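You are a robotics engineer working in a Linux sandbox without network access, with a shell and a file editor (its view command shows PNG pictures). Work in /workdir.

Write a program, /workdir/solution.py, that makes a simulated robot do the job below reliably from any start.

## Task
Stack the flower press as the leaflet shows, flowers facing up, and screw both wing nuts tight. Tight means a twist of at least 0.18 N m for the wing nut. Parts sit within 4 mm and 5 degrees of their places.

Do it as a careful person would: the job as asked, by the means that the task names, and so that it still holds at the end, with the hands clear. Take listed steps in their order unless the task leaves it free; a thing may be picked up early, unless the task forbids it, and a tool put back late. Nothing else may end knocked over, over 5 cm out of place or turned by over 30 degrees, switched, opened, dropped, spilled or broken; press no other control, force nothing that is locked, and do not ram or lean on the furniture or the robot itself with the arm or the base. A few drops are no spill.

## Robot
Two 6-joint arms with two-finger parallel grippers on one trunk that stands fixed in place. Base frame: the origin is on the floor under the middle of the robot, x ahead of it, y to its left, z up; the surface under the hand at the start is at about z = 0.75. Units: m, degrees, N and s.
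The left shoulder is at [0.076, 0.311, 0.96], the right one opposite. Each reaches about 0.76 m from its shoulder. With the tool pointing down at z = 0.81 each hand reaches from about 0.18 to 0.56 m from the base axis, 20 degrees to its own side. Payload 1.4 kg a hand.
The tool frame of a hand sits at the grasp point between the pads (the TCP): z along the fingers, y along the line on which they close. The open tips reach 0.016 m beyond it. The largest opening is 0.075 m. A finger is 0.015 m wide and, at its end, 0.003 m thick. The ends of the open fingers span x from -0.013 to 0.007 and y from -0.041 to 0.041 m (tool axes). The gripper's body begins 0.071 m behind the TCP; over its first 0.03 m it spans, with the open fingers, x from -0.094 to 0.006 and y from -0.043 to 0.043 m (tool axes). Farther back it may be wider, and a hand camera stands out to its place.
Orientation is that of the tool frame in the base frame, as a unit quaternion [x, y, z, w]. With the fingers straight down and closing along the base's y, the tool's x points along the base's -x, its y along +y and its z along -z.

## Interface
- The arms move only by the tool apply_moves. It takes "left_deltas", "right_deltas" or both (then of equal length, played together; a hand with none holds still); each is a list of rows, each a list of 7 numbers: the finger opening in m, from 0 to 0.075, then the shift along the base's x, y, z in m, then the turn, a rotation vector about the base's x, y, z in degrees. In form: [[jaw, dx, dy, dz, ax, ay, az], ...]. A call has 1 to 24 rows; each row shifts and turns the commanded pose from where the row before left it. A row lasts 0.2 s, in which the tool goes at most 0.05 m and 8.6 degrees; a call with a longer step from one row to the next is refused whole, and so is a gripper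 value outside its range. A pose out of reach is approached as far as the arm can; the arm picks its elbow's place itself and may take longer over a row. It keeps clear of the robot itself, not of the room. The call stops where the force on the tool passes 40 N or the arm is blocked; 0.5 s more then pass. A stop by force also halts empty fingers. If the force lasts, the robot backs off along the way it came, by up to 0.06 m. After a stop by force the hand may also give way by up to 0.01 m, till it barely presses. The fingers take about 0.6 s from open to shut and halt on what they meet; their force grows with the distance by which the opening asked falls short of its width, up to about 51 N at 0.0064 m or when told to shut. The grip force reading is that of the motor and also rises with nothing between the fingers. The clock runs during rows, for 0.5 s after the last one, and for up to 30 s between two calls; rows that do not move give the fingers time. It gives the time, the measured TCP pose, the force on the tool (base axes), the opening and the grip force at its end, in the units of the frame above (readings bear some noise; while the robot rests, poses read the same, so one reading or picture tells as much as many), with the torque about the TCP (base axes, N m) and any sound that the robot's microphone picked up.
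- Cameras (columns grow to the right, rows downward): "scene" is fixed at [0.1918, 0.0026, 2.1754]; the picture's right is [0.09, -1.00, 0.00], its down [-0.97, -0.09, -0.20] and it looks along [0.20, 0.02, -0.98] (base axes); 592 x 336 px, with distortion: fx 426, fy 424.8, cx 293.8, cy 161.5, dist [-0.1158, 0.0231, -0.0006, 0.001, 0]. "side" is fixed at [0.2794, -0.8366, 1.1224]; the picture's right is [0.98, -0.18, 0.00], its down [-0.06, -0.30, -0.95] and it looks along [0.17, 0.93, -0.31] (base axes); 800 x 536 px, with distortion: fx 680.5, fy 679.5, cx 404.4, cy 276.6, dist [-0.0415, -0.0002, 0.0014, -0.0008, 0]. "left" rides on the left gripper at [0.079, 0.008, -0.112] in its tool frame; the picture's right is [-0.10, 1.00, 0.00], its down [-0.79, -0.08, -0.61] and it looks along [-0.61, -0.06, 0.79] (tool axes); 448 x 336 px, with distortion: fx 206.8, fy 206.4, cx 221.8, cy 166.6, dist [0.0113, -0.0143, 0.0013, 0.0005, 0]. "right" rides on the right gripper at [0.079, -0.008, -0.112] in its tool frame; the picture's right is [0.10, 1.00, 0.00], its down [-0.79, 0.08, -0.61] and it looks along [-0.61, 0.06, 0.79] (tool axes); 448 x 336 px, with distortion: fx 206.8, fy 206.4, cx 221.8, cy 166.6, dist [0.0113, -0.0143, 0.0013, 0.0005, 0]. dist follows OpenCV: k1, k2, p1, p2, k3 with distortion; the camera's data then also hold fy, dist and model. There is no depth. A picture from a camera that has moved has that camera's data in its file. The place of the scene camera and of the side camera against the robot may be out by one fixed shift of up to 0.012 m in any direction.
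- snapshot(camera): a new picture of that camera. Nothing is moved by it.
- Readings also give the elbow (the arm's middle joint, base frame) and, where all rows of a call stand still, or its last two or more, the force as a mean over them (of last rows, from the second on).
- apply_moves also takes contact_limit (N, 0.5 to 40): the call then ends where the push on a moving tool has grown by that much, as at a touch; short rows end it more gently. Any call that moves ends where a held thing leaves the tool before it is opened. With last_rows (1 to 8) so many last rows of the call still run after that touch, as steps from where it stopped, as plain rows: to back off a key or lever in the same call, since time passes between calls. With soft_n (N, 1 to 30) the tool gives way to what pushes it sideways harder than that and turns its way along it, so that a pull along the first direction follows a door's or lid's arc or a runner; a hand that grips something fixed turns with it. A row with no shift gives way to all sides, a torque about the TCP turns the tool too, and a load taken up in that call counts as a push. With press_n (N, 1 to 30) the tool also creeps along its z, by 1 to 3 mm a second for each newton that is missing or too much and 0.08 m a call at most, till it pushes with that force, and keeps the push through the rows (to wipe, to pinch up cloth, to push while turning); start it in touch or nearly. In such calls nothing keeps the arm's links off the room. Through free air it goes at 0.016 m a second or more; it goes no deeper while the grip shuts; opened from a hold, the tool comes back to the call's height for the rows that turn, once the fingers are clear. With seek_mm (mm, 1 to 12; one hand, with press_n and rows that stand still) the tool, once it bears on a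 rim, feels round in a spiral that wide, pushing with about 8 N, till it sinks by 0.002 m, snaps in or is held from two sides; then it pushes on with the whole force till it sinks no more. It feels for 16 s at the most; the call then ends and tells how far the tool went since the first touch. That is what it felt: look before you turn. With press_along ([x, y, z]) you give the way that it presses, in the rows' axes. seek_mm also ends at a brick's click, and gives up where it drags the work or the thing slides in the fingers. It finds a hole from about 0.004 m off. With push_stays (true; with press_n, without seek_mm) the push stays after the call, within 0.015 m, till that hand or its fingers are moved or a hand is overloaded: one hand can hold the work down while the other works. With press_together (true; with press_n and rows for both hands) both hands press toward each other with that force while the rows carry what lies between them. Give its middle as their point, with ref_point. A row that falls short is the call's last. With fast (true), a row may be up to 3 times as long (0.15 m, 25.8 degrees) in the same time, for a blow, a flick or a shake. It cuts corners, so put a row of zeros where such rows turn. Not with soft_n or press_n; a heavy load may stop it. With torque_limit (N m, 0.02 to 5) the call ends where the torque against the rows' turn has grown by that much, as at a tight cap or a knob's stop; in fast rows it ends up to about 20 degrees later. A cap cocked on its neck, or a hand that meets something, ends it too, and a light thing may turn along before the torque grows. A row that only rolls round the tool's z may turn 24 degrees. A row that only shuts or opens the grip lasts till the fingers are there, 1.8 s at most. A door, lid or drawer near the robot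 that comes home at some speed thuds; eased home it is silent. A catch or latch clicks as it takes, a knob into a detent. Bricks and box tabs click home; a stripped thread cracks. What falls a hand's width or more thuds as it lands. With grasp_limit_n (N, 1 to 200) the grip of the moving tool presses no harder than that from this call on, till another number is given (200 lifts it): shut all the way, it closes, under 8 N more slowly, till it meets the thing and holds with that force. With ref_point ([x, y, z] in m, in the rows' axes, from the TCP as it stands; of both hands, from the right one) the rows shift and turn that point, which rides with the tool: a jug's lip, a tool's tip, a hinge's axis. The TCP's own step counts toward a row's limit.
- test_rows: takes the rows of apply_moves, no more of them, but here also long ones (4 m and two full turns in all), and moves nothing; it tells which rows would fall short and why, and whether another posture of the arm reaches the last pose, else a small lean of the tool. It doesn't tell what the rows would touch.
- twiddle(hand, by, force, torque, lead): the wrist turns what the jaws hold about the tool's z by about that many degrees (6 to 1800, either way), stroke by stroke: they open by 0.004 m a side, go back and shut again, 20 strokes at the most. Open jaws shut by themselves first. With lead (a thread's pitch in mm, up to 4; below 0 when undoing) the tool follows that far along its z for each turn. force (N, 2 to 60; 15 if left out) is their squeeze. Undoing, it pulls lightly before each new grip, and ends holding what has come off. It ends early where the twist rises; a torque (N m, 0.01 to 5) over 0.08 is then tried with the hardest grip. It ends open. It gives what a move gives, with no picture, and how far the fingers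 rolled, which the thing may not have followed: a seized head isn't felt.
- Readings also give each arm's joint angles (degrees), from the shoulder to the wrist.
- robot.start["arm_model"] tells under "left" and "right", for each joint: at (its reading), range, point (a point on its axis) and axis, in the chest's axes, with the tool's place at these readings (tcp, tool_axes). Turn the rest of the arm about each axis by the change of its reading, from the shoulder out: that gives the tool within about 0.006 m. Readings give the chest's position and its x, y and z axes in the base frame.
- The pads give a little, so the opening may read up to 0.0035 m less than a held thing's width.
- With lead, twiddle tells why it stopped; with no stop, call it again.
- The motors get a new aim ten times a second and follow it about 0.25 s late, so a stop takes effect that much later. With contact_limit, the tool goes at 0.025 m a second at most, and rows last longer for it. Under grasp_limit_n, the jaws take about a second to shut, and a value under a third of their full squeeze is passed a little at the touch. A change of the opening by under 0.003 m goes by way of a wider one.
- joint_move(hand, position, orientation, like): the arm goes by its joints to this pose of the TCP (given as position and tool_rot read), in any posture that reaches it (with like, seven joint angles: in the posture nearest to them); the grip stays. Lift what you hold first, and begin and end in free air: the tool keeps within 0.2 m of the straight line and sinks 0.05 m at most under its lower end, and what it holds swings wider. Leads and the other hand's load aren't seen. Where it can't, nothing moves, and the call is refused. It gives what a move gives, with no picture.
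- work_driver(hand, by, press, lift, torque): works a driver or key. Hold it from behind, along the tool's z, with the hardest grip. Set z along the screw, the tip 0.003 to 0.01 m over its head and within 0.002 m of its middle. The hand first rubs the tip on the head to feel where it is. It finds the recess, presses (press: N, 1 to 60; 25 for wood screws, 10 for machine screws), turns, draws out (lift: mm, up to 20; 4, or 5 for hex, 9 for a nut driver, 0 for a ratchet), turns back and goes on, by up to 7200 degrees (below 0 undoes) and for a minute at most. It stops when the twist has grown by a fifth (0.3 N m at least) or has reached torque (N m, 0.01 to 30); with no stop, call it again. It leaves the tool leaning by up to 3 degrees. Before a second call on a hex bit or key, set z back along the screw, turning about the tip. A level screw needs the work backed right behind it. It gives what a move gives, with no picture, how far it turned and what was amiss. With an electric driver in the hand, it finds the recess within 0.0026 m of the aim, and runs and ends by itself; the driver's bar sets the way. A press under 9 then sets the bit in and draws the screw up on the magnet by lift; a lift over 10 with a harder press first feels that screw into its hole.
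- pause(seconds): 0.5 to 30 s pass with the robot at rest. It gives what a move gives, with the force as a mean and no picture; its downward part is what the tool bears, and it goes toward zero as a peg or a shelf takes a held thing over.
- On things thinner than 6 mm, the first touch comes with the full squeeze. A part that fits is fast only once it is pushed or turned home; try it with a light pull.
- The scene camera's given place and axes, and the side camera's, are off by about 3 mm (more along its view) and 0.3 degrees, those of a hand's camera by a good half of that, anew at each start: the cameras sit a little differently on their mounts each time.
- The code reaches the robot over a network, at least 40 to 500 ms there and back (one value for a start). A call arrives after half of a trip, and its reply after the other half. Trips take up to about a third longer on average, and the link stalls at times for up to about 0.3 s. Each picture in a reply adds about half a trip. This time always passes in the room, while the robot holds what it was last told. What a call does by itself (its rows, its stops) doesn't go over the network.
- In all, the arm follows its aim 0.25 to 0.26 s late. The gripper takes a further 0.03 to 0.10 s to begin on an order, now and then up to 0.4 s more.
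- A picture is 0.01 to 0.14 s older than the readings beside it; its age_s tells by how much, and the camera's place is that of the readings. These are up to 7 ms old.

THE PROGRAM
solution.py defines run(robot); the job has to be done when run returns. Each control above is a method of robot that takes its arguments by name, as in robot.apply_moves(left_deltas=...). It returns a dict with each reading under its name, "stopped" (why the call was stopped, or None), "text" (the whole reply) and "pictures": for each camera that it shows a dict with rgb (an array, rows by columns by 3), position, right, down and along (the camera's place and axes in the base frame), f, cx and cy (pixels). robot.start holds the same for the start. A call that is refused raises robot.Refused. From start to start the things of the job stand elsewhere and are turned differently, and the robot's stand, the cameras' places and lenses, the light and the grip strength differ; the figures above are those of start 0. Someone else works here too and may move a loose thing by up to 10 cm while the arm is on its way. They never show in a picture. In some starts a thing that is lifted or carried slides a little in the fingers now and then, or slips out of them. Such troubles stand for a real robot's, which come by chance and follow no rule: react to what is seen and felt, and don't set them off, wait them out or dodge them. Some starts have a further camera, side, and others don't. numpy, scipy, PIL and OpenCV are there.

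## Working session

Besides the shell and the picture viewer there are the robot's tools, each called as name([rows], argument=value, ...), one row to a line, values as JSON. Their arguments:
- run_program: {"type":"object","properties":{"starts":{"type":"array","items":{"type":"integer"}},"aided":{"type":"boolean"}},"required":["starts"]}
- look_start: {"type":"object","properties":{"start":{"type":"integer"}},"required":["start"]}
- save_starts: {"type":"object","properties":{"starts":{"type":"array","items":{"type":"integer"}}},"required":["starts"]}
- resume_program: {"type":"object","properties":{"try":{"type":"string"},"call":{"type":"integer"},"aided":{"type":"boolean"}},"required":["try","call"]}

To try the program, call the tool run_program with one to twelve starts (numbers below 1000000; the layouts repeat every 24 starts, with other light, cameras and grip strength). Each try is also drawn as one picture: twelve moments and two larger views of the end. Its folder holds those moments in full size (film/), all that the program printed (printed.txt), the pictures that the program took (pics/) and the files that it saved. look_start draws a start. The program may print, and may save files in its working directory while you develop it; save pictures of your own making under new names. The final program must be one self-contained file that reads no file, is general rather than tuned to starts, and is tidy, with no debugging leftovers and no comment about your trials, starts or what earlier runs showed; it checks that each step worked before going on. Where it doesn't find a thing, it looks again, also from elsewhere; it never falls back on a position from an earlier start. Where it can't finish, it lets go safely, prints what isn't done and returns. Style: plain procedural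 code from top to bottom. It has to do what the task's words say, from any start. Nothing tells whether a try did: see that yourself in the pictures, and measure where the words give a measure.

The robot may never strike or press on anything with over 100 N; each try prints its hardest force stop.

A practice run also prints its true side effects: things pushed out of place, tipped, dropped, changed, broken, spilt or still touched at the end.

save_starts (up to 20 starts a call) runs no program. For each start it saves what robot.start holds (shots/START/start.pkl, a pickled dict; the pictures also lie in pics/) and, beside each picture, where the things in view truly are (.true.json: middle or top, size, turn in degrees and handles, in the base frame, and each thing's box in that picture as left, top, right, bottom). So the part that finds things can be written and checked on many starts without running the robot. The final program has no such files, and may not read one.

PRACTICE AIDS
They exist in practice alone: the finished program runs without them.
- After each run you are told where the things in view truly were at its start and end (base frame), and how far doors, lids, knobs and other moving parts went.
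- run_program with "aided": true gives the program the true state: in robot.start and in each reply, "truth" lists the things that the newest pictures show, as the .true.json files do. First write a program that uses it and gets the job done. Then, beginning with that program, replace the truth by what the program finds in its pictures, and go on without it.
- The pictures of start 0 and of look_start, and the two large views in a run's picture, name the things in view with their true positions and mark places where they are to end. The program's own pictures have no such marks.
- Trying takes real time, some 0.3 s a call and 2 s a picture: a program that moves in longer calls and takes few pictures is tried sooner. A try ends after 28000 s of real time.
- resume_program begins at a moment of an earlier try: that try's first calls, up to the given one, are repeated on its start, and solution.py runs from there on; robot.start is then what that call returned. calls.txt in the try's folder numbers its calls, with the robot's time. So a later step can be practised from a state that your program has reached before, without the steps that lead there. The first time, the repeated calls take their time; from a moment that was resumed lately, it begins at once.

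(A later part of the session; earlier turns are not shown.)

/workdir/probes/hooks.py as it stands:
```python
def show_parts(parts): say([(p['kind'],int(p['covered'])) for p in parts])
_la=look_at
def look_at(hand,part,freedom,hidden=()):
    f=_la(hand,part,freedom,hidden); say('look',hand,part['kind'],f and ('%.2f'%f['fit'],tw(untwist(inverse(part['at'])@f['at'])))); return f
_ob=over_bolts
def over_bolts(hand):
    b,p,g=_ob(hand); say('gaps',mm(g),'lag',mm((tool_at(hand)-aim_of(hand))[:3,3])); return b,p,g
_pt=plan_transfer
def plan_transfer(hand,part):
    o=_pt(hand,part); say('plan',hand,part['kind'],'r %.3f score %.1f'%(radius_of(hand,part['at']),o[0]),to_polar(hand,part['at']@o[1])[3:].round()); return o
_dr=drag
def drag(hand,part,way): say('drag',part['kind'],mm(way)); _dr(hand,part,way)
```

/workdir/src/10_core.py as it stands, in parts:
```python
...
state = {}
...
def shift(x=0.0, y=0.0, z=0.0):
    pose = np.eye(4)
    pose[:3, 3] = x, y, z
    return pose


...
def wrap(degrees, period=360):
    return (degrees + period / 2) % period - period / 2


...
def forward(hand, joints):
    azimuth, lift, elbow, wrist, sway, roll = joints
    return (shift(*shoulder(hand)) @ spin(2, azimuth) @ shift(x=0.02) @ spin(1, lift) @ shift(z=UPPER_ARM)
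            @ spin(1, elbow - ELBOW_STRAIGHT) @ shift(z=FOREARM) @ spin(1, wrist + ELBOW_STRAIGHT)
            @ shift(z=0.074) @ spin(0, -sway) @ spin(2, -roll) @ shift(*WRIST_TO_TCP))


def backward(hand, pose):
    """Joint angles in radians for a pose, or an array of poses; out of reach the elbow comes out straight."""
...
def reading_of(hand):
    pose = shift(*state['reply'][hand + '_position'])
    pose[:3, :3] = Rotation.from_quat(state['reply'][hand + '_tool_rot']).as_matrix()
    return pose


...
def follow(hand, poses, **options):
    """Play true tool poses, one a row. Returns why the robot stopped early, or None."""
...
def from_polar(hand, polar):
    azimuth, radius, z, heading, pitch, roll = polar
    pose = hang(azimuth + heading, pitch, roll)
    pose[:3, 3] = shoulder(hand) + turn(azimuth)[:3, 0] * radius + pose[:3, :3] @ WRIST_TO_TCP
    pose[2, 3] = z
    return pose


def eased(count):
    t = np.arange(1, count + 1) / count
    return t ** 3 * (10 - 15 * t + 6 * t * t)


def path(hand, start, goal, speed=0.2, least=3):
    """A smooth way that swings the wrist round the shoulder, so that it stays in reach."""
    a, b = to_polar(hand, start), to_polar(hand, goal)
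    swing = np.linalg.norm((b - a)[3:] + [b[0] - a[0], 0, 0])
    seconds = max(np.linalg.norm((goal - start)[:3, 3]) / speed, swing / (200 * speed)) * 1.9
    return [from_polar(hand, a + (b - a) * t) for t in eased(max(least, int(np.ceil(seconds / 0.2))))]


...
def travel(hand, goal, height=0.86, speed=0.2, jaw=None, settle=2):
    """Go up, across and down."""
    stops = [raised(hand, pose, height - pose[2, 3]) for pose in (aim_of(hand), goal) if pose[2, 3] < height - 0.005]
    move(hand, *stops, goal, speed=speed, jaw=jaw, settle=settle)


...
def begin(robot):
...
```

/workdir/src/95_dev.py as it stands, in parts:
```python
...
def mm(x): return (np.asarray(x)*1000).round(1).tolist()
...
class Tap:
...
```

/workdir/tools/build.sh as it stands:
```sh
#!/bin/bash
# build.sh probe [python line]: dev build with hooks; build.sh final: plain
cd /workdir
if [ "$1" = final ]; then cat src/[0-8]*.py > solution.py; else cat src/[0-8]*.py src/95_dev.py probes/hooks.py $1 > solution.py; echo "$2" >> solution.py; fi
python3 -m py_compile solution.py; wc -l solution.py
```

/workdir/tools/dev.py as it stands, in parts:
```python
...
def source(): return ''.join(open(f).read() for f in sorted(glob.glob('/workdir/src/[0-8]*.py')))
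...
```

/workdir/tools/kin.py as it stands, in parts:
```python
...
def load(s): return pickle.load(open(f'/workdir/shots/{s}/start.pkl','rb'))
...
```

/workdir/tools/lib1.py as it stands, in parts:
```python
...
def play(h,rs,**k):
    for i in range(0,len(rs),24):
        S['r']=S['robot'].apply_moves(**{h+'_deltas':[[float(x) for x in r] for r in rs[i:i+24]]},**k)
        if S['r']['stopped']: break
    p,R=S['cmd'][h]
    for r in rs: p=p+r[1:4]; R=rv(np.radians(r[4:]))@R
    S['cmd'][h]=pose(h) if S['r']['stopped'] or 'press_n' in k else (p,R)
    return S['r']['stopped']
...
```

run_program(starts=[2,13])

```text
start 2: the program ran to its end; ended at 254 s after 115 calls; force stops 0; side effects: none; picture: runs/015_start2/film.png
truly, at the start (base frame, m): press base middle [0.54, 0.025, 0.778], turned -106.0 degrees; corrugated spacer middle [0.404, 0.355, 0.763], turned -110.0 degrees; pink flower blotter middle [0.504, -0.271, 0.763], turned -87.0 degrees; corrugated spacer middle [0.486, 0.325, 0.763], turned -110.0 degrees; yellow flower blotter middle [0.678, -0.263, 0.763], turned -87.0 degrees; corrugated spacer middle [0.567, 0.295, 0.763], turned -110.0 degrees; blue flower blotter middle [0.417, -0.275, 0.763], turned -87.0 degrees; corrugated spacer middle [0.649, 0.265, 0.763], turned -110.0 degrees; press board middle [0.541, -0.233, 0.77], turned -133.0 degrees; washer middle [0.399, 0.064, 0.764], turned -104.0 degrees; washer middle [0.386, 0.014, 0.764], turned -104.0 degrees; wing nut middle [0.361, -0.105, 0.758], turned -82.0 degrees; wing nut middle [0.647, 0.122, 0.758], turned -128.0 degrees; washer rest middle [0.393, 0.039, 0.756], turned -104.0 degrees; drying rest middle [0.526, 0.31, 0.756], turned -110.0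 degrees; drying rest middle [0.548, -0.269, 0.756], turned -87.0 degrees
truly, at the end (base frame, m): press base middle [0.54, 0.025, 0.778], turned -106.0 degrees; corrugated spacer middle [0.404, 0.355, 0.763], turned -110.0 degrees; pink flower blotter middle [0.504, -0.271, 0.763], turned -87.0 degrees; corrugated spacer middle [0.486, 0.325, 0.763], turned -110.0 degrees; yellow flower blotter middle [0.678, -0.263, 0.763], turned -87.0 degrees; corrugated spacer middle [0.567, 0.295, 0.763], turned -110.0 degrees; blue flower blotter middle [0.417, -0.275, 0.763], turned -87.0 degrees; corrugated spacer middle [0.649, 0.265, 0.763], turned -110.0 degrees; press board middle [0.541, -0.233, 0.77], turned -133.0 degrees; washer middle [0.399, 0.064, 0.764], turned -104.0 degrees; washer middle [0.386, 0.014, 0.764], turned -104.0 degrees; wing nut middle [0.361, -0.105, 0.758], turned -82.0 degrees; wing nut middle [0.647, 0.122, 0.758], turned -128.0 degrees; drying rest middle [0.548, -0.269, 0.756], turned -87.0 degrees; washer rest middle [0.393, 0.039, 0.756], turned -104.0 degrees; drying rest middle [0.526, 0.31, 0.756], turned -110.0 degrees

start 13: the program ran to its end; ended at 231 s after 115 calls; force stops 0; side effects: none; picture: runs/015_start13/film.png
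truly, at the start (base frame, m): press base middle [0.634, -0.024, 0.778], turned -79.0 degrees; corrugated spacer middle [0.441, 0.224, 0.763], turned -81.0 degrees; pink flower blotter middle [0.614, -0.33, 0.763], turned -111.0 degrees; corrugated spacer middle [0.527, 0.237, 0.763], turned -81.0 degrees; yellow flower blotter middle [0.777, -0.392, 0.763], turned -111.0 degrees; corrugated spacer middle [0.613, 0.25, 0.763], turned -81.0 degrees; blue flower blotter middle [0.533, -0.299, 0.77], turned -111.0 degrees; corrugated spacer middle [0.699, 0.263, 0.763], turned -81.0 degrees; press board middle [0.532, -0.368, 0.769], turned 56.0 degrees; washer middle [0.444, 0.031, 0.764], turned -117.0 degrees; washer middle [0.421, -0.016, 0.764], turned -117.0 degrees; wing nut middle [0.516, -0.087, 0.758], turned -30.0 degrees; wing nut middle [0.498, -0.147, 0.758], turned 64.0 degrees; washer rest middle [0.433, 0.007, 0.756], turned -117.0 degrees; drying rest middle [0.57, 0.243, 0.756], turned -81.0 degrees
truly, at the end (base frame, m): press base middle [0.634, -0.024, 0.778], turned -79.0 degrees; corrugated spacer middle [0.441, 0.224, 0.763], turned -81.0 degrees; pink flower blotter middle [0.614, -0.33, 0.763], turned -111.0 degrees; corrugated spacer middle [0.527, 0.237, 0.763], turned -81.0 degrees; yellow flower blotter middle [0.777, -0.392, 0.763], turned -111.0 degrees; corrugated spacer middle [0.613, 0.25, 0.763], turned -81.0 degrees; blue flower blotter middle [0.533, -0.299, 0.77], turned -111.0 degrees; corrugated spacer middle [0.699, 0.263, 0.763], turned -81.0 degrees; press board middle [0.532, -0.368, 0.769], turned 56.0 degrees; washer middle [0.444, 0.031, 0.764], turned -117.0 degrees; washer middle [0.421, -0.016, 0.764], turned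 -117.0 degrees; wing nut middle [0.516, -0.087, 0.758], turned -30.0 degrees; wing nut middle [0.498, -0.147, 0.758], turned 64.0 degrees; drying rest middle [0.655, -0.345, 0.756], turned -111.0 degrees; washer rest middle [0.433, 0.007, 0.756], turned -117.0 degrees; drying rest middle [0.57, 0.243, 0.756], turned -81.0 degrees
```

```bash
cd /workdir && cat > tools/play1.py <<'EOF'
import pickle,numpy as np,sys
from scipy.optimize import least_squares
np.set_printoptions(precision=2,suppress=True,linewidth=170)
for run in sys.argv[1:]:
    D=pickle.load(open(f'runs/{run}/play.pkl','rb'))
    for k in range(3):
        S=D[37*k:37*k+37]; C=np.array([s[2] for s in S]); Q=np.array([s[3] for s in S])
        out=[]
        for j in range(6):
            def res(p): return np.clip(Q[:-1,j],C[1:,j]-p[0]+p[1],C[1:,j]+p[0]+p[1])-Q[1:,j]
            r=least_squares(res,[.2,np.mean(Q[:,j]-C[:,j])]); e=r.fun
            out.append((*r.x,e[:17].std(),e[17:35].std(),Q[-1,j]-Q[-2,j]))
        print(run,S[0][0],S[0][1]); print(np.array(out).T)
D=pickle.load(open(f'runs/{sys.argv[1]}/play.pkl','rb'))
for a,b in zip(D[37:60],D[38:61]): print('dc',b[2]-a[2],'dq',b[3]-a[3],'q-c',b[3]-b[2])
EOF
python3 tools/play1.py 015_start2 015_start13
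```

```text
015_start2 left (-20, 0.4, 0.87, 60, 0, 0)
[[ 0.16  0.3   0.1   0.18  0.39  0.18]
 [ 0.04  0.04  0.16 -0.13 -0.04 -0.12]
 [ 0.08  0.13  0.2   0.22  0.15  0.16]
 [ 0.1   0.1   0.18  0.17  0.12  0.1 ]
 [-0.   -0.02  0.03 -0.01 -0.    0.  ]]
015_start2 right (25, 0.44, 0.87, 0, 10, 0)
[[ 0.1   0.41  0.11  0.17  0.31  0.25]
 [ 0.02 -0.06  0.21 -0.09  0.01  0.05]
 [ 0.1   0.12  0.27  0.21  0.14  0.12]
 [ 0.06  0.15  0.26  0.2   0.11  0.14]
 [ 0.12 -0.1   0.09 -0.1  -0.03  0.11]]
015_start2 right (10, 0.3, 0.87, 80, 0, 0)
[[ 0.15  0.31  0.17  0.27  0.27  0.2 ]
 [-0.06 -0.05  0.04  0.01  0.12  0.12]
 [ 0.1   0.11  0.17  0.15  0.11  0.17]
 [ 0.11  0.15  0.13  0.16  0.12  0.17]
 [ 0.    0.    0.    0.    0.    0.  ]]
015_start13 left (-20, 0.4, 0.87, 60, 0, 0)
[[ 0.14  0.39  0.09  0.23  0.3   0.15]
 [-0.05  0.01  0.11 -0.06  0.05  0.02]
 [ 0.08  0.12  0.2   0.17  0.13  0.11]
 [ 0.08  0.15  0.15  0.14  0.1   0.13]
 [ 0.03 -0.04  0.07 -0.1  -0.09 -0.18]]
015_start13 right (25, 0.44, 0.87, 0, 10, 0)
[[ 0.13  0.49  0.21  0.27  0.29  0.23]
 [ 0.03  0.03  0.11 -0.04 -0.08  0.04]
 [ 0.1   0.18  0.31  0.23  0.11  0.15]
 [ 0.07  0.16  0.32  0.26  0.16  0.11]
 [ 0.01 -0.03  0.02  0.01 -0.   -0.01]]
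015_start13 right (10, 0.3, 0.87, 80, 0, 0)
[[ 0.08  0.25  0.09  0.27  0.2   0.17]
 [-0.04 -0.06  0.09 -0.01  0.04  0.16]
 [ 0.11  0.15  0.19  0.21  0.07  0.14]
 [ 0.13  0.2   0.18  0.15  0.11  0.17]
 [-0.    0.01 -0.04  0.03 -0.    0.  ]]
dc [ 0.02  0.03 -0.2  -0.32 -0.56 -0.07] dq [-0.07  0.05  0.12 -0.59 -0.19  0.12] q-c [ 0.09 -0.1   0.08  0.16  0.1  -0.1 ]
dc [-0.22 -0.32  0.45  0.33  0.15 -1.11] dq [-0.18 -0.2   0.82 -0.16  0.04 -0.78] q-c [ 0.13  0.02  0.44 -0.32 -0.01  0.23]
dc [ 0.46  0.56 -1.74  0.96 -0.58 -0.9 ] dq [ 0.26  0.02 -1.51  0.69 -0.17 -0.82] q-c [-0.07 -0.51  0.66 -0.58  0.4   0.31]
dc [ 0.03 -0.1   0.88 -1.31  1.56  0.29] dq [ 0.01  0.17  0.15 -0.63  0.85 -0.21] q-c [-0.09 -0.25 -0.07  0.1  -0.31 -0.19]
dc [-0.44  0.39  0.22  0.29 -0.27  0.4 ] dq [-0.12  0.31  0.66 -0.14 -0.01  0.24] q-c [ 0.23 -0.33  0.38 -0.34 -0.05 -0.36]
dc [ 0.33 -1.07  1.2  -0.61 -1.08  0.34] dq [ 0.14 -0.29  0.99 -0.43 -0.64  0.25] q-c [ 0.04  0.45  0.17 -0.16  0.4  -0.44]
dc [ 0.16  0.19 -0.63  0.58 -0.52 -0.3 ] dq [ 0.01 -0.1  -0.32  0.26 -0.38  0.16] q-c [-0.1   0.17  0.48 -0.48  0.55  0.02]
dc [-0.02 -0.52  0.12 -0.03  1.18 -0.13] dq [ 0.09 -0.32 -0.12  0.23  0.4  -0.13] q-c [ 0.    0.37  0.25 -0.22 -0.23  0.02]
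dc [-0.42  0.88 -3.09  3.98 -0.69 -0.4 ] dq [-0.24  0.04 -2.63  3.87 -0.41 -0.23] q-c [ 0.18 -0.46  0.7  -0.34  0.05  0.19]
dc [ 0.39  0.08  0.3  -1.23  0.96  0.27] dq [ 0.21  0.12  0.14 -1.03  0.75 -0.02] q-c [ 0.   -0.42  0.55 -0.13 -0.16 -0.11]
dc [-0.09  0.34  0.66 -0.84  0.21  0.07] dq [-0.08  0.19  0.56 -1.12  0.04 -0.04] q-c [ 0.01 -0.57  0.45 -0.41 -0.33 -0.21]
dc [-0.86 -0.36 -0.21  0.53  0.2   1.08] dq [-0.6  -0.12 -0.35  0.58  0.18  1.06] q-c [ 0.27 -0.34  0.31 -0.36 -0.35 -0.23]
dc [ 0.41  0.22  0.55 -0.59  0.93 -0.24] dq [ 0.08  0.28 -0.1   0.11  0.86 -0.16] q-c [-0.06 -0.29 -0.34  0.33 -0.42 -0.15]
dc [ 0.04 -0.1   0.5  -1.12 -0.36 -0.13] dq [ 0.09  0.05  1.19 -1.6   0.03  0.01] q-c [-0.01 -0.13  0.35 -0.14 -0.02 -0.01]
dc [ 1.11  0.03  0.99  0.94 -0.68  1.42] dq [ 0.86  0.16  0.16  1.15 -0.23  1.38] q-c [-0.26 -0.   -0.48  0.07  0.43 -0.05]
dc [-0.43 -0.44 -0.03 -0.72 -0.81 -0.54] dq [-0.26 -0.22  0.57 -0.68 -0.66 -0.27] q-c [-0.1   0.21  0.12  0.11  0.58  0.22]
dc [-0.55  0.97  0.14 -0.73 -0.21 -0.47] dq [-0.19  0.18  0.07 -0.58 -0.69 -0.56] q-c [ 0.27 -0.58  0.05  0.25  0.1   0.13]
dc [-0.   -1.53 -1.05 -0.32 -0.28  0.78] dq [-0.17 -0.37 -1.36 -0.44 -0.31  0.27] q-c [ 0.1   0.59 -0.26  0.13  0.07 -0.38]
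dc [ 0.46  0.43  0.81 -0.7   0.85 -0.45] dq [ 0.33  0.03  0.77 -0.55  0.48 -0.05] q-c [-0.03  0.19 -0.3   0.28 -0.3   0.02]
dc [ 0.09  1.14 -1.05  0.48 -0.46 -0.01] dq [ 0.08  0.58 -0.66  0.35 -0.19 -0.06] q-c [-0.04 -0.37  0.09  0.15 -0.03 -0.03]
dc [-0.92 -0.84  0.9   0.92  0.44 -1.01] dq [-0.72 -0.28  1.05  0.69  0.32 -0.77] q-c [ 0.16  0.19  0.24 -0.08 -0.15  0.22]
dc [ 0.13  0.62  0.28 -1.17  0.64  0.33] dq [ 0.08  0.14 -0.16 -0.56  0.46  0.01] q-c [ 0.11 -0.29 -0.2   0.54 -0.33 -0.1 ]
dc [ 0.48 -0.31  0.63 -0.36  0.23 -0.18] dq [ 0.25 -0.02  0.77 -0.67  0.1  -0.15] q-c [-0.12  0.   -0.06  0.23 -0.46 -0.06]
```

```bash
cd /workdir && cat > tools/play2.py <<'EOF'
import pickle,numpy as np,sys
sys.path.insert(0,'tools'); import dev
exec(dev.source())
from scipy.optimize import least_squares
np.set_printoptions(precision=2,suppress=True,linewidth=170)
for run in sys.argv[1:]:
    D=pickle.load(open(f'runs/{run}/play.pkl','rb'))
    for k in range(3):
        S=D[37*k:37*k+37]; C=np.array([s[2] for s in S]); Q=np.array([s[3] for s in S]); J=np.array([s[4] for s in S])[:,[0,1,3,4,5,6]]
        if k==0: print(Q[0],J[0])
        J=J-np.round(np.mean(J-Q,0)/90)*90
        hand=S[0][0]
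        P=np.array([forward(hand,np.radians(q))[:3,3] for q in Q])
        def sim(p):
            q=J[0].copy(); out=[]
            for c in C: q=np.clip(q,c-p[:6]+p[6:],c+p[:6]+p[6:]); out.append(q)
            return np.array(out)
        def res(p): return (sim(p)-J)[1:].ravel()
        r=least_squares(res,np.r_[[.2]*6,np.mean(J-C,0)]); q=sim(r.x)
        E=(np.array([forward(hand,np.radians(a))[:3,3] for a in q])-P)[1:]*1000
        E0=(np.array([forward(hand,np.radians(a))[:3,3] for a in C])-P)[1:]*1000
        print(run,S[0][0],S[0][1],'J-Q std',(J-Q).std(0)); print(' d',r.x[:6],'b',r.x[6:],'res',r.fun.reshape(-1,6).std(0),'tcp',E.std(0),'raw',E0.std(0))
D=pickle.load(open(f'runs/{sys.argv[1]}/play.pkl','rb'))
for a,b in zip(D[37:60],D[38:61]):
    ja,jb=(np.array(x[4])[[0,1,3,4,5,6]] for x in (a,b)); print('dc',b[2]-a[2],'dq',jb-ja,'q-c',wrap(jb-b[2],90))
EOF
python3 tools/play2.py 015_start2 015_start13
```

```text
[-19.78  32.41  89.74  57.48   0.62  60.16] [19.8 32.5 89.7 57.5 90.6 60.1]
015_start2 left (-20, 0.4, 0.87, 60, 0, 0) J-Q std [0.84 0.07 0.09 0.07 0.05 0.05]
 d [1.28 0.27 0.11 0.2  0.45 0.2 ] b [39.76  0.04  0.16 -0.13 -0.09 -0.11] res [0.42 0.14 0.2  0.2  0.14 0.13] tcp [1.64 4.6  0.95] raw [1.11 1.31 1.91]
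015_start2 right (25, 0.44, 0.87, 0, 10, 0) J-Q std [0.04 0.05 0.09 0.07 1.4  1.34]
 d [0.11 0.42 0.05 0.17 2.01 1.26] b [ 0.03 -0.07  0.23 -0.07 -0.22 -0.3 ] res [0.09 0.15 0.27 0.2  0.67 0.72] tcp [1.33 1.85 1.06] raw [0.83 1.08 2.31]
015_start2 right (10, 0.3, 0.87, 80, 0, 0) J-Q std [0.04 0.05 0.05 0.06 1.02 1.87]
 d [ 0.19  0.31  0.14  0.25 30.15  2.26] b [-0.06 -0.07  0.05 -0.   27.82 20.85] res [0.11 0.15 0.15 0.16 0.54 0.94] tcp [1.18 1.48 0.84] raw [1.32 0.76 1.21]
[-19.83  32.38  89.42  57.94   1.12  60.32] [19.8 32.4 89.4 57.9 91.1 60.3]
015_start13 left (-20, 0.4, 0.87, 60, 0, 0) J-Q std [0.77 0.05 0.08 0.07 0.05 0.06]
 d [1.18 0.28 0.08 0.17 0.26 0.12] b [39.91 -0.04  0.16 -0.05  0.05 -0.03] res [0.41 0.17 0.17 0.18 0.12 0.12] tcp [1.66 4.89 1.29] raw [1.27 1.06 2.31]
015_start13 right (25, 0.44, 0.87, 0, 10, 0) J-Q std [0.03 0.06 0.09 0.08 1.44 1.3 ]
 d [0.11 0.44 0.18 0.22 1.65 1.08] b [0.05 0.03 0.13 0.   0.5  0.08] res [0.09 0.16 0.3  0.21 0.73 0.83] tcp [1.51 1.9  1.27] raw [0.85 1.26 2.36]
015_start13 right (10, 0.3, 0.87, 80, 0, 0) J-Q std [0.05 0.06 0.08 0.08 1.1  1.79]
 d [ 0.09  0.25  0.07  0.28  1.74 16.65] b [-0.04 -0.07  0.11 -0.03 -1.13 35.17] res [0.1  0.18 0.17 0.15 0.56 0.89] tcp [1.03 1.58 0.77] raw [1.27 0.67 1.15]
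dc [ 0.02  0.03 -0.2  -0.32 -0.56 -0.07] dq [ 0.   0.   0.2 -0.6  0.3 -0.1] q-c [ 0.16 -0.13  0.15  0.1   1.83 -1.15]
dc [-0.22 -0.32  0.45  0.33  0.15 -1.11] dq [-0.2 -0.2  0.7 -0.1  0.   0.8] q-c [ 0.18 -0.01  0.4  -0.33  1.68  0.76]
dc [ 0.46  0.56 -1.74  0.96 -0.58 -0.9 ] dq [ 0.2  0.1 -1.5  0.7  0.   0.8] q-c [-0.08 -0.47  0.64 -0.59  2.27  2.46]
dc [ 0.03 -0.1   0.88 -1.31  1.56  0.29] dq [ 0.   0.1  0.2 -0.6 -0.8  0.1] q-c [-0.12 -0.27 -0.04  0.13 -0.09  2.27]
dc [-0.44  0.39  0.22  0.29 -0.27  0.4 ] dq [-0.1  0.3  0.6 -0.1  0.  -0.2] q-c [ 0.22 -0.36  0.35 -0.27  0.17  1.66]
dc [ 0.33 -1.07  1.2  -0.61 -1.08  0.34] dq [ 0.2 -0.3  1.1 -0.5  0.7 -0.2] q-c [ 0.1   0.41  0.25 -0.16  1.96  1.12]
dc [ 0.16  0.19 -0.63  0.58 -0.52 -0.3 ] dq [ 0.   0.  -0.5  0.4  0.3 -0.2] q-c [-0.07  0.23  0.38 -0.35  2.78  1.23]
dc [-0.02 -0.52  0.12 -0.03  1.18 -0.13] dq [ 0.1 -0.3 -0.1  0.1 -0.3  0.1] q-c [ 0.05  0.45  0.16 -0.22  1.3   1.46]
dc [-0.42  0.88 -3.09  3.98 -0.69 -0.4 ] dq [-0.3  0.  -2.6  3.9  0.4  0.3] q-c [ 0.17 -0.42  0.65 -0.3   2.4   2.16]
dc [ 0.39  0.08  0.3  -1.23  0.96  0.27] dq [ 0.2  0.1  0.1 -1.1 -0.8  0. ] q-c [-0.02 -0.4   0.46 -0.17  0.64  1.88]
dc [-0.09  0.34  0.66 -0.84  0.21  0.07] dq [ 0.   0.2  0.6 -1.   0.   0. ] q-c [ 0.07 -0.54  0.39 -0.33  0.43  1.81]
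dc [-0.86 -0.36 -0.21  0.53  0.2   1.08] dq [-0.7 -0.1 -0.4  0.6 -0.2 -1.1] q-c [ 0.23 -0.28  0.21 -0.26  0.03 -0.36]
dc [ 0.41  0.22  0.55 -0.59  0.93 -0.24] dq [ 0.1  0.2  0.   0.  -0.8  0.2] q-c [-0.08 -0.31 -0.35  0.33 -1.7   0.07]
dc [ 0.04 -0.1   0.5  -1.12 -0.36 -0.13] dq [ 0.1  0.1  1.1 -1.5  0.   0.1] q-c [-0.02 -0.1   0.25 -0.05 -1.34  0.31]
dc [ 1.11  0.03  0.99  0.94 -0.68  1.42] dq [ 0.9  0.   0.4  1.   0.1 -1.5] q-c [-0.23 -0.13 -0.33  0.01 -0.56 -2.62]
dc [-0.43 -0.44 -0.03 -0.72 -0.81 -0.54] dq [-0.3 -0.1  0.4 -0.6  0.7  0.3] q-c [-0.1   0.21  0.1   0.13  0.95 -1.77]
dc [-0.55  0.97  0.14 -0.73 -0.21 -0.47] dq [-0.2  0.2  0.  -0.5  0.7  0.5] q-c [ 0.25 -0.56 -0.05  0.35  1.86 -0.8 ]
dc [-0.   -1.53 -1.05 -0.32 -0.28  0.78] dq [-0.1 -0.4 -1.4 -0.4  0.3 -0.2] q-c [ 0.15  0.57 -0.4   0.27  2.44 -1.78]
dc [ 0.46  0.43  0.81 -0.7   0.85 -0.45] dq [ 0.3  0.1  0.9 -0.7 -0.5  0. ] q-c [-0.01  0.25 -0.32  0.27  1.09 -1.34]
dc [ 0.09  1.14 -1.05  0.48 -0.46 -0.01] dq [ 0.   0.5 -0.6  0.3  0.2  0.1] q-c [-0.1  -0.4   0.14  0.09  1.75 -1.23]
dc [-0.92 -0.84  0.9   0.92  0.44 -1.01] dq [-0.7 -0.2  0.9  0.8 -0.4  0.7] q-c [ 0.12  0.25  0.13 -0.03  0.91  0.48]
dc [ 0.13  0.62  0.28 -1.17  0.64  0.33] dq [ 0.1  0.   0.1 -0.7 -0.3  0. ] q-c [ 0.09 -0.37 -0.05  0.44 -0.02  0.15]
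dc [ 0.48 -0.31  0.63 -0.36  0.23 -0.18] dq [ 0.3  0.   0.7 -0.6 -0.2  0.2] q-c [-0.09 -0.06  0.02  0.2  -0.45  0.54]
```

```bash
cd /workdir && cat > tools/play3.py <<'EOF'
import pickle,numpy as np,sys,cv2
D=pickle.load(open(f'runs/{sys.argv[1]}/play.pkl','rb'))
im=np.full((900,1500,3),255,np.uint8)
for k in range(3):
    S=D[37*k:37*k+37]; C=np.array([s[2] for s in S]); Q=np.array([s[3] for s in S])
    for j in range(6):
        x0,y0=250*j+125,300*k+150
        cv2.line(im,(x0-120,y0),(x0+120,y0),(200,200,200)); cv2.rectangle(im,(x0-125,y0-150),(x0+125,y0+150),(0,0,0))
        for i in range(1,37):
            dq=Q[i,j]-Q[i-1,j]
            cv2.circle(im,(int(x0+45*(Q[i,j]-Q[:,j].mean())),int(y0-170*(Q[i,j]-C[i,j]))),3,(0,0,255) if dq>.2 else (255,0,0) if dq<-.2 else (0,180,0),-1)
cv2.imwrite('view/a.png',im)
EOF
python3 tools/play3.py 015_start2; python3 - <<'EOF'
import pickle
s=pickle.load(open('/workdir/shots/2/start.pkl','rb'))
print(s['right_position'],s['right_tool_rot'],s['pictures']['right']['right'],s['pictures']['right']['position'])
EOF
```

```text
[0.2655, -0.0693, 0.9674] [0.0, 1.0, 0.004, 0.003] [-0.0979  0.9952  0.0061] [ 0.1851 -0.0771  1.0801]
```

View /workdir/view/a.png

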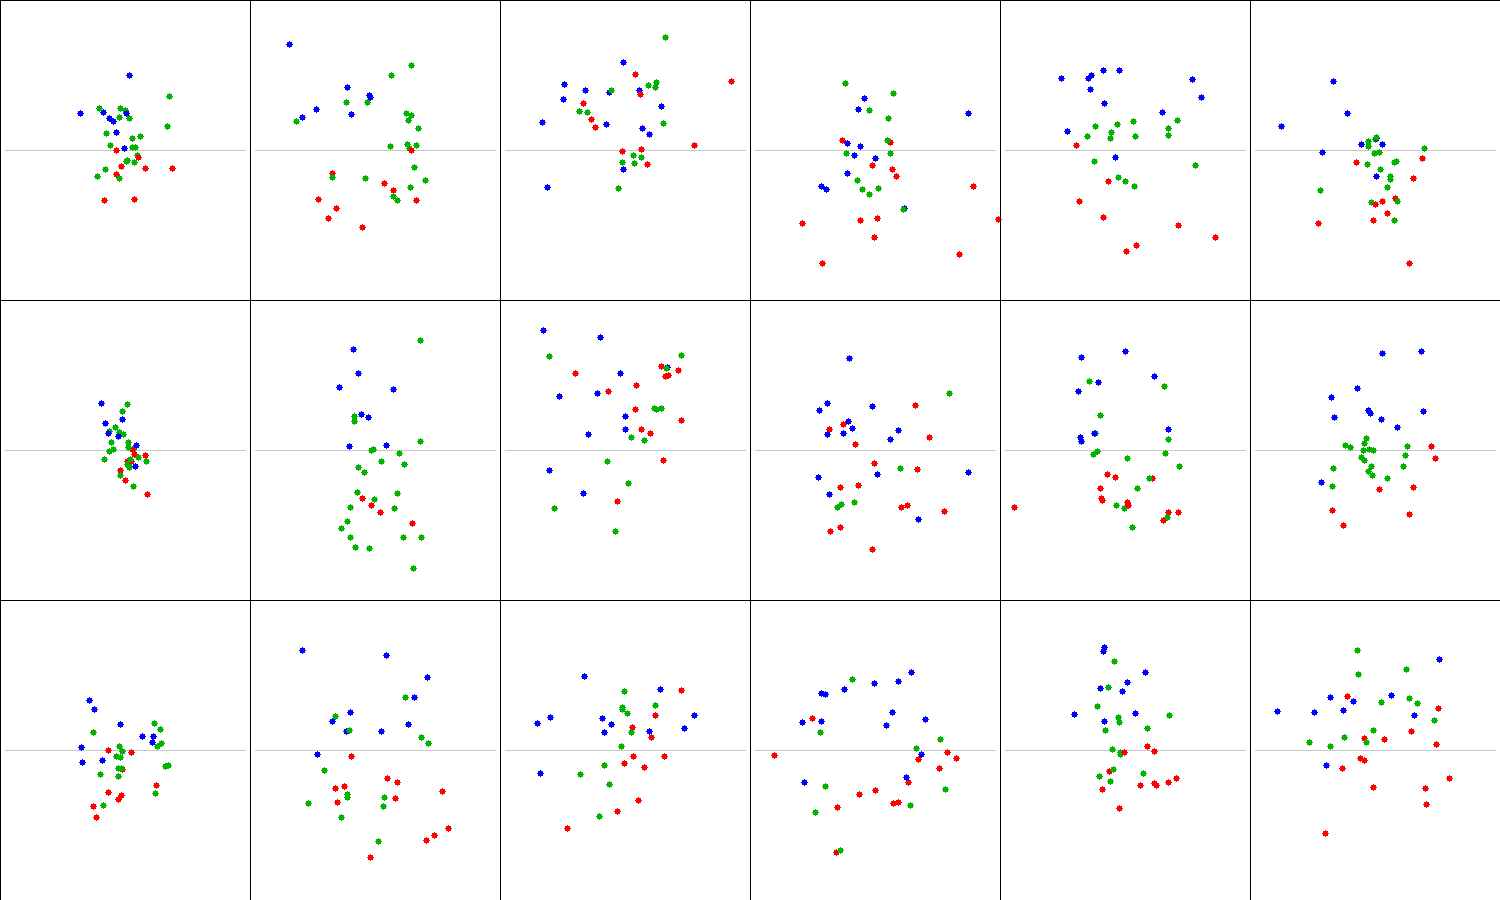

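```bash
cd /workdir && cat > probes/play.py <<'EOF'
def run(robot):
    begin(Tap(robot)); D=[]
    hand='right'; g=from_polar(hand,(0,0.44,0.87,0,0,0)); travel(hand,g,height=0.9)
    def go(tag,poses):
        follow(hand,poses); D.append((tag,state['command'][hand][:3,3]-g[:3,3],reading_of(hand)[:3,3]-g[:3,3],np.degrees(backward(hand,reading_of(hand))-backward(hand,state['command'][hand]))))
    for i in range(6): go('hold',[g]*2)
    for ax in range(3):
        for v in list(range(1,13))+list(range(11,-1,-1)):
            go('xyz'[ax],[shift(*np.eye(3)[ax]*v*.0006)@g])
    for i in range(10):
        go('up',[shift(z=.012*t)@g for t in eased(4)])
        go('down',[shift(z=.012*(1-t))@g for t in eased(4)])
    pickle.dump(D,open('play.pkl','wb'))
    for d in D: print(d[0],mm(d[1]),mm(d[2]),d[3].round(2).tolist())
EOF
tools/build.sh probes/play.py ""
```

```text
1314 solution.py
```

run_program(starts=[2])

```text
start 2: the program ran to its end; ended at 136 s after 99 calls; force stops 0; side effects: none; picture: runs/016_start2/film.png
truly, at the start (base frame, m): press base middle [0.54, 0.025, 0.778], turned -106.0 degrees; corrugated spacer middle [0.404, 0.355, 0.763], turned -110.0 degrees; pink flower blotter middle [0.504, -0.271, 0.763], turned -87.0 degrees; corrugated spacer middle [0.486, 0.325, 0.763], turned -110.0 degrees; yellow flower blotter middle [0.678, -0.263, 0.763], turned -87.0 degrees; corrugated spacer middle [0.567, 0.295, 0.763], turned -110.0 degrees; blue flower blotter middle [0.417, -0.275, 0.763], turned -87.0 degrees; corrugated spacer middle [0.649, 0.265, 0.763], turned -110.0 degrees; press board middle [0.541, -0.233, 0.77], turned -133.0 degrees; washer middle [0.399, 0.064, 0.764], turned -104.0 degrees;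 washer middle [0.386, 0.014, 0.764], turned -104.0 degrees; wing nut middle [0.361, -0.105, 0.758], turned -82.0 degrees; wing nut middle [0.647, 0.122, 0.758], turned -128.0 degrees; washer rest middle [0.393, 0.039, 0.756], turned -104.0 degrees; drying rest middle [0.526, 0.31, 0.756], turned -110.0 degrees; drying rest middle [0.548, -0.269, 0.756], turned -87.0 degrees
truly, at the end (base frame, m): press base middle [0.54, 0.025, 0.778], turned -106.0 degrees; corrugated spacer middle [0.404, 0.355, 0.763], turned -110.0 degrees; pink flower blotter middle [0.504, -0.271, 0.763], turned -87.0 degrees; corrugated spacer middle [0.486, 0.325, 0.763], turned -110.0 degrees; yellow flower blotter middle [0.678, -0.263, 0.763], turned -87.0 degrees; corrugated spacer middle [0.567, 0.295, 0.763], turned -110.0 degrees; blue flower blotter middle [0.417, -0.275, 0.763], turned -87.0 degrees; corrugated spacer middle [0.649, 0.265, 0.763], turned -110.0 degrees; press board middle [0.541, -0.233, 0.77], turned -133.0 degrees; washer middle [0.399, 0.064, 0.764], turned -104.0 degrees; washer middle [0.386, 0.014, 0.764], turned -104.0 degrees; wing nut middle [0.361, -0.105, 0.758], turned -82.0 degrees; wing nut middle [0.647, 0.122, 0.758], turned -128.0 degrees; drying rest middle [0.548, -0.269, 0.756], turned -87.0 degrees; washer rest middle [0.393, 0.039, 0.756], turned -104.0 degrees; drying rest middle [0.526, 0.31, 0.756], turned -110.0 degrees
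, -0.46, -0.17]
z [0.0, 0.0, 6.6] [-0.8, -0.2, 3.0] [0.15, 0.33, 0.33, -0.32, -0.46, -0.15]
z [-0.0, 0.0, 6.0] [-0.8, -0.4, 3.1] [0.11, 0.3, 0.22, -0.18, -0.46, -0.23]
z [0.0, 0.0, 5.4] [-0.1, -0.2, 3.6] [0.14, 0.3, -0.06, -0.02, -0.46, -0.25]
z [-0.0, 0.0, 4.8] [0.0, -0.5, 3.3] [0.1, 0.32, -0.15, 0.06, -0.46, -0.21]
z [0.0, 0.0, 4.2] [-0.2, -0.4, 3.3] [0.11, 0.24, -0.15, 0.15, -0.46, -0.22]
z [-0.0, 0.0, 3.6] [-0.2, -0.4, 3.3] [0.11, 0.21, -0.25, 0.27, -0.46, -0.22]
z [-0.0, 0.0, 3.0] [0.3, -0.4, 3.1] [0.11, 0.19, -0.33, 0.25, -0.46, -0.22]
z [0.0, 0.0, 2.4] [-1.1, -0.2, 2.2] [0.14, 0.11, -0.07, 0.31, -0.46, -0.25]
z [0.0, 0.0, 1.8] [-0.5, -0.4, 1.7] [0.11, 0.13, -0.15, 0.25, -0.46, -0.22]
z [0.0, 0.0, 1.2] [-0.7, 0.1, 1.8] [0.19, 0.05, -0.17, 0.36, -0.46, -0.19]
z [0.0, 0.0, 0.6] [-0.3, -0.5, 1.2] [0.1, 0.02, -0.15, 0.25, -0.46, -0.21]
z [0.0, 0.0, -0.0] [0.1, -0.6, 1.0] [0.08, 0.1, -0.38, 0.39, -0.46, -0.2]
up [-0.0, 0.0, 12.0] [-0.6, -0.1, 7.1] [0.16, 0.42, 0.47, -0.55, -0.46, -0.16]
down [0.0, 0.0, -0.0] [-0.5, 0.5, 0.6] [0.24, -0.15, 0.12, 0.04, -0.46, -0.24]
up [-0.0, 0.0, 12.0] [-1.0, 0.9, 9.1] [0.29, 0.37, 0.13, -0.04, -0.46, -0.29]
down [0.0, 0.0, -0.0] [0.0, -0.7, 2.4] [0.07, -0.11, -0.36, 0.48, -0.46, -0.19]
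up [-0.0, 0.0, 12.0] [-1.1, -0.7, 7.8] [0.07, 0.27, 0.57, -0.5, -0.46, -0.19]
down [0.0, 0.0, -0.0] [0.0, -0.7, 1.7] [0.07, -0.2, -0.07, 0.16, -0.46, -0.18]
up [-0.0, 0.0, 12.0] [0.0, 0.3, 8.9] [0.21, 0.25, 0.31, -0.45, -0.46, -0.21]
down [0.0, 0.0, -0.0] [-1.5, -0.3, 0.2] [0.13, -0.13, 0.22, 0.14, -0.46, -0.14]
up [-0.0, 0.0, 12.0] [-0.3, -0.6, 8.6] [0.09, 0.31, 0.3, -0.38, -0.46, -0.1]
down [0.0, 0.0, -0.0] [-0.9, -0.3, 1.0] [0.13, -0.15, 0.04, 0.22, -0.46, -0.13]
up [-0.0, 0.0, 12.0] [-1.4, -0.3, 9.0] [0.13, 0.14, 0.51, -0.31, -0.46, -0.14]
down [0.0, 0.0, -0.0] [-0.6, -0.2, 2.3] [0.15, -0.26, -0.1, 0.35, -0.46, -0.15]
up [-0.0, 0.0, 12.0] [-0.8, -0.8, 9.6] [0.06, 0.27, 0.16, -0.09, -0.46, -0.17]
down [0.0, 0.0, -0.0] [-0.4, 0.3, 2.3] [0.18, -0.33, 0.01, 0.21, -0.34, -0.07]
up [-0.0, 0.0, 12.0] [-0.9, -0.8, 9.6] [0.06, 0.24, 0.2, -0.1, -0.46, -0.17]
down [0.0, 0.0, -0.0] [0.5, -0.8, 3.3] [0.03, -0.28, -0.33, 0.38, -0.34, -0.03]
up [-0.0, 0.0, 12.0] [-1.0, -0.5, 9.0] [0.11, 0.12, 0.53, -0.42, -0.46, -0.11]
down [0.0, 0.0, -0.0] [0.5, -0.9, 3.0] [0.01, -0.26, -0.29, 0.32, -0.34, -0.01]
up [-0.0, 0.0, 12.0] [-0.4, -0.2, 9.8] [0.1, 0.24, 0.15, -0.16, -0.34, -0.1]
down [0.0, 0.0, -0.0] [0.0, -0.4, 2.4] [0.08, -0.24, -0.17, 0.3, -0.34, -0.08]
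```

```bash
cd /workdir && sed -n 1,66p runs/016_start2/printed.txt
```

```text
hold [0.0, 0.0, -0.0] [0.7, -0.1, 4.7] [0.19, -0.29, -0.63, 0.7, -0.57, -0.31]
hold [0.0, 0.0, -0.0] [0.6, -0.1, 4.7] [0.19, -0.32, -0.59, 0.68, -0.57, -0.31]
hold [0.0, 0.0, -0.0] [0.6, -0.2, 4.6] [0.18, -0.31, -0.57, 0.66, -0.57, -0.29]
hold [0.0, 0.0, -0.0] [0.6, -0.2, 4.6] [0.18, -0.31, -0.57, 0.66, -0.57, -0.29]
hold [0.0, 0.0, -0.0] [0.5, -0.2, 4.5] [0.18, -0.33, -0.52, 0.62, -0.57, -0.29]
hold [0.0, 0.0, -0.0] [0.5, -0.3, 4.5] [0.17, -0.33, -0.52, 0.62, -0.57, -0.28]
x [0.6, 0.0, 0.0] [0.5, -0.3, 4.4] [0.17, -0.47, -0.25, 0.5, -0.57, -0.28]
x [1.2, 0.0, 0.0] [0.5, -0.1, 3.1] [0.19, -0.44, 0.01, 0.32, -0.57, -0.31]
x [1.8, 0.0, -0.0] [1.6, -0.5, 2.0] [0.14, -0.27, -0.03, 0.18, -0.57, -0.25]
x [2.4, 0.0, 0.0] [1.3, -0.5, 1.9] [0.14, -0.36, 0.18, 0.19, -0.57, -0.25]
x [3.0, 0.0, 0.0] [2.5, -0.4, 2.1] [0.15, -0.34, 0.08, 0.15, -0.57, -0.27]
x [3.6, 0.0, 0.0] [2.6, -0.4, 2.1] [0.15, -0.59, 0.48, -0.12, -0.57, -0.27]
x [4.2, 0.0, 0.0] [2.6, -0.4, 2.1] [0.15, -0.74, 0.74, -0.23, -0.57, -0.27]
x [4.8, 0.0, 0.0] [4.8, -0.3, 2.1] [0.17, -0.59, 0.45, -0.31, -0.57, -0.28]
x [5.4, 0.0, -0.0] [5.9, -0.6, 1.6] [0.13, -0.44, 0.31, -0.33, -0.57, -0.24]
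x [6.0, 0.0, 0.0] [6.0, -0.5, 1.6] [0.14, -0.57, 0.53, -0.42, -0.57, -0.25]
x [6.6, 0.0, 0.0] [6.3, -0.8, 1.9] [0.06, -0.66, 0.62, -0.41, -0.46, -0.17]
x [7.2, 0.0, -0.0] [8.6, -0.9, 2.2] [0.04, -0.37, 0.03, -0.23, -0.46, -0.16]
x [6.6, 0.0, 0.0] [8.4, -0.4, 2.1] [0.11, -0.26, -0.13, -0.18, -0.46, -0.22]
x [6.0, 0.0, 0.0] [7.7, -0.7, 1.3] [0.11, -0.0, -0.35, 0.01, -0.57, -0.23]
x [5.4, 0.0, -0.0] [6.3, -0.8, 0.6] [0.06, 0.08, -0.29, 0.1, -0.46, -0.17]
x [4.8, 0.0, 0.0] [5.1, -0.5, -0.5] [0.1, 0.22, -0.25, 0.14, -0.46, -0.21]
x [4.2, 0.0, 0.0] [3.7, -0.3, -2.5] [0.13, 0.49, -0.18, 0.15, -0.46, -0.13]
x [3.6, 0.0, 0.0] [3.2, -0.5, -2.6] [0.1, 0.52, -0.21, 0.15, -0.46, -0.21]
x [3.0, 0.0, 0.0] [1.7, 0.1, -2.8] [0.18, 0.43, 0.02, 0.13, -0.46, -0.19]
x [2.4, 0.0, 0.0] [1.7, -0.3, -3.0] [0.13, 0.59, -0.21, 0.19, -0.46, -0.14]
x [1.8, 0.0, -0.0] [1.0, -0.6, -1.9] [0.08, 0.39, -0.14, 0.21, -0.46, -0.2]
x [1.2, 0.0, 0.0] [0.6, -0.4, -3.2] [0.12, 0.62, -0.22, 0.17, -0.46, -0.12]
x [0.6, 0.0, 0.0] [-0.7, -0.7, -2.2] [0.07, 0.4, -0.07, 0.24, -0.46, -0.19]
x [0.0, 0.0, -0.0] [-1.8, -0.5, -2.8] [0.11, 0.31, 0.23, 0.04, -0.46, -0.11]
y [0.0, 0.6, 0.0] [-2.0, -0.2, -2.7] [0.07, 0.38, 0.11, 0.2, -0.46, -0.07]
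y [-0.0, 1.2, 0.0] [-2.0, -0.2, -2.7] [-0.01, 0.26, 0.3, 0.02, -0.46, 0.01]
y [0.0, 1.8, 0.0] [-2.2, 1.4, -2.5] [0.13, 0.32, 0.16, 0.21, -0.45, -0.02]
y [0.0, 2.4, 0.0] [-1.9, 0.6, -2.8] [-0.05, 0.28, 0.27, 0.02, -0.46, 0.16]
y [0.0, 3.0, 0.0] [-1.9, 0.6, -2.8] [-0.13, 0.28, 0.27, 0.02, -0.46, 0.24]
y [-0.0, 3.6, 0.0] [-1.8, 1.1, -2.7] [-0.14, 0.3, 0.22, 0.06, -0.46, 0.25]
y [-0.0, 4.2, -0.0] [-1.5, 1.8, -2.4] [-0.13, 0.24, 0.23, -0.01, -0.46, 0.24]
y [-0.0, 4.8, 0.0] [-1.8, 1.7, -2.5] [-0.22, 0.29, 0.19, 0.09, -0.45, 0.33]
y [0.0, 5.4, -0.0] [-1.8, 1.8, -2.5] [-0.28, 0.29, 0.19, 0.09, -0.45, 0.4]
y [0.0, 6.0, 0.0] [-1.9, 3.0, -2.5] [-0.21, 0.27, 0.23, 0.08, -0.45, 0.32]
y [0.0, 6.6, 0.0] [-2.1, 4.1, -2.5] [-0.14, 0.22, 0.31, 0.05, -0.45, 0.25]
y [0.0, 7.2, -0.0] [-2.1, 4.1, -2.4] [-0.22, 0.21, 0.3, 0.06, -0.45, 0.33]
y [0.0, 6.6, 0.0] [-2.0, 4.1, -2.4] [-0.14, 0.24, 0.26, 0.08, -0.45, 0.25]
y [0.0, 6.0, 0.0] [-2.0, 3.8, -2.3] [-0.1, 0.23, 0.24, 0.1, -0.45, 0.21]
y [0.0, 5.4, -0.0] [-2.0, 3.7, -2.3] [-0.04, 0.24, 0.24, 0.1, -0.45, 0.15]
y [-0.0, 4.8, 0.0] [-2.0, 3.7, -2.3] [0.04, 0.24, 0.24, 0.1, -0.45, 0.07]
y [-0.0, 4.2, -0.0] [-1.9, 3.5, -2.1] [0.08, 0.25, 0.16, 0.16, -0.45, -0.08]
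y [-0.0, 3.6, 0.0] [-2.0, 3.0, -2.1] [0.1, 0.23, 0.21, 0.14, -0.45, -0.1]
y [0.0, 3.0, 0.0] [-2.0, 2.1, -2.1] [0.04, 0.23, 0.21, 0.14, -0.45, -0.16]
y [0.0, 2.4, 0.0] [-1.8, 2.4, -2.0] [0.16, 0.15, 0.29, 0.02, -0.45, -0.28]
y [0.0, 1.8, 0.0] [-1.6, 1.6, -2.2] [0.14, 0.21, 0.24, 0.01, -0.45, -0.25]
y [-0.0, 1.2, 0.0] [-1.7, 1.3, -1.8] [0.17, 0.16, 0.22, 0.07, -0.46, -0.29]
y [0.0, 0.6, 0.0] [-1.7, 1.0, -1.8] [0.21, 0.16, 0.22, 0.07, -0.46, -0.33]
y [0.0, 0.0, -0.0] [-1.7, 0.7, -1.8] [0.25, 0.16, 0.22, 0.07, -0.46, -0.37]
z [0.0, 0.0, 0.6] [-1.2, -0.5, -0.8] [0.1, 0.26, -0.04, 0.24, -0.46, -0.21]
z [0.0, 0.0, 1.2] [-0.9, -0.3, -1.1] [0.12, 0.38, -0.03, 0.11, -0.46, -0.24]
z [0.0, 0.0, 1.8] [0.0, -0.2, 0.9] [0.14, 0.29, -0.24, 0.18, -0.46, -0.25]
z [0.0, 0.0, 2.4] [0.7, -0.2, 1.5] [0.14, 0.34, -0.35, 0.12, -0.46, -0.25]
z [-0.0, 0.0, 3.0] [0.7, 0.2, 1.8] [0.19, 0.35, -0.3, 0.06, -0.46, -0.3]
z [-0.0, 0.0, 3.6] [0.5, -0.3, 1.7] [0.12, 0.34, -0.11, -0.11, -0.46, -0.24]
z [0.0, 0.0, 4.2] [0.9, 0.3, 2.0] [0.21, 0.33, -0.04, -0.28, -0.46, -0.21]
z [-0.0, 0.0, 4.8] [0.7, 0.1, 1.9] [0.19, 0.43, -0.04, -0.28, -0.46, -0.19]
z [0.0, 0.0, 5.4] [0.7, -0.1, 2.8] [0.16, 0.29, 0.11, -0.4, -0.46, -0.16]
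z [-0.0, 0.0, 6.0] [0.7, -0.1, 2.7] [0.16, 0.32, 0.21, -0.54, -0.46, -0.16]
z [0.0, 0.0, 6.6] [-0.2, -0.1, 3.1] [0.16, 0.35, 0.25, -0.37, -0.46, -0.16]
z [0.0, 0.0, 7.2] [-1.2, 0.0, 3.3] [0.17, 0.25, 0.54, -0.45, -0.46, -0.17]
```

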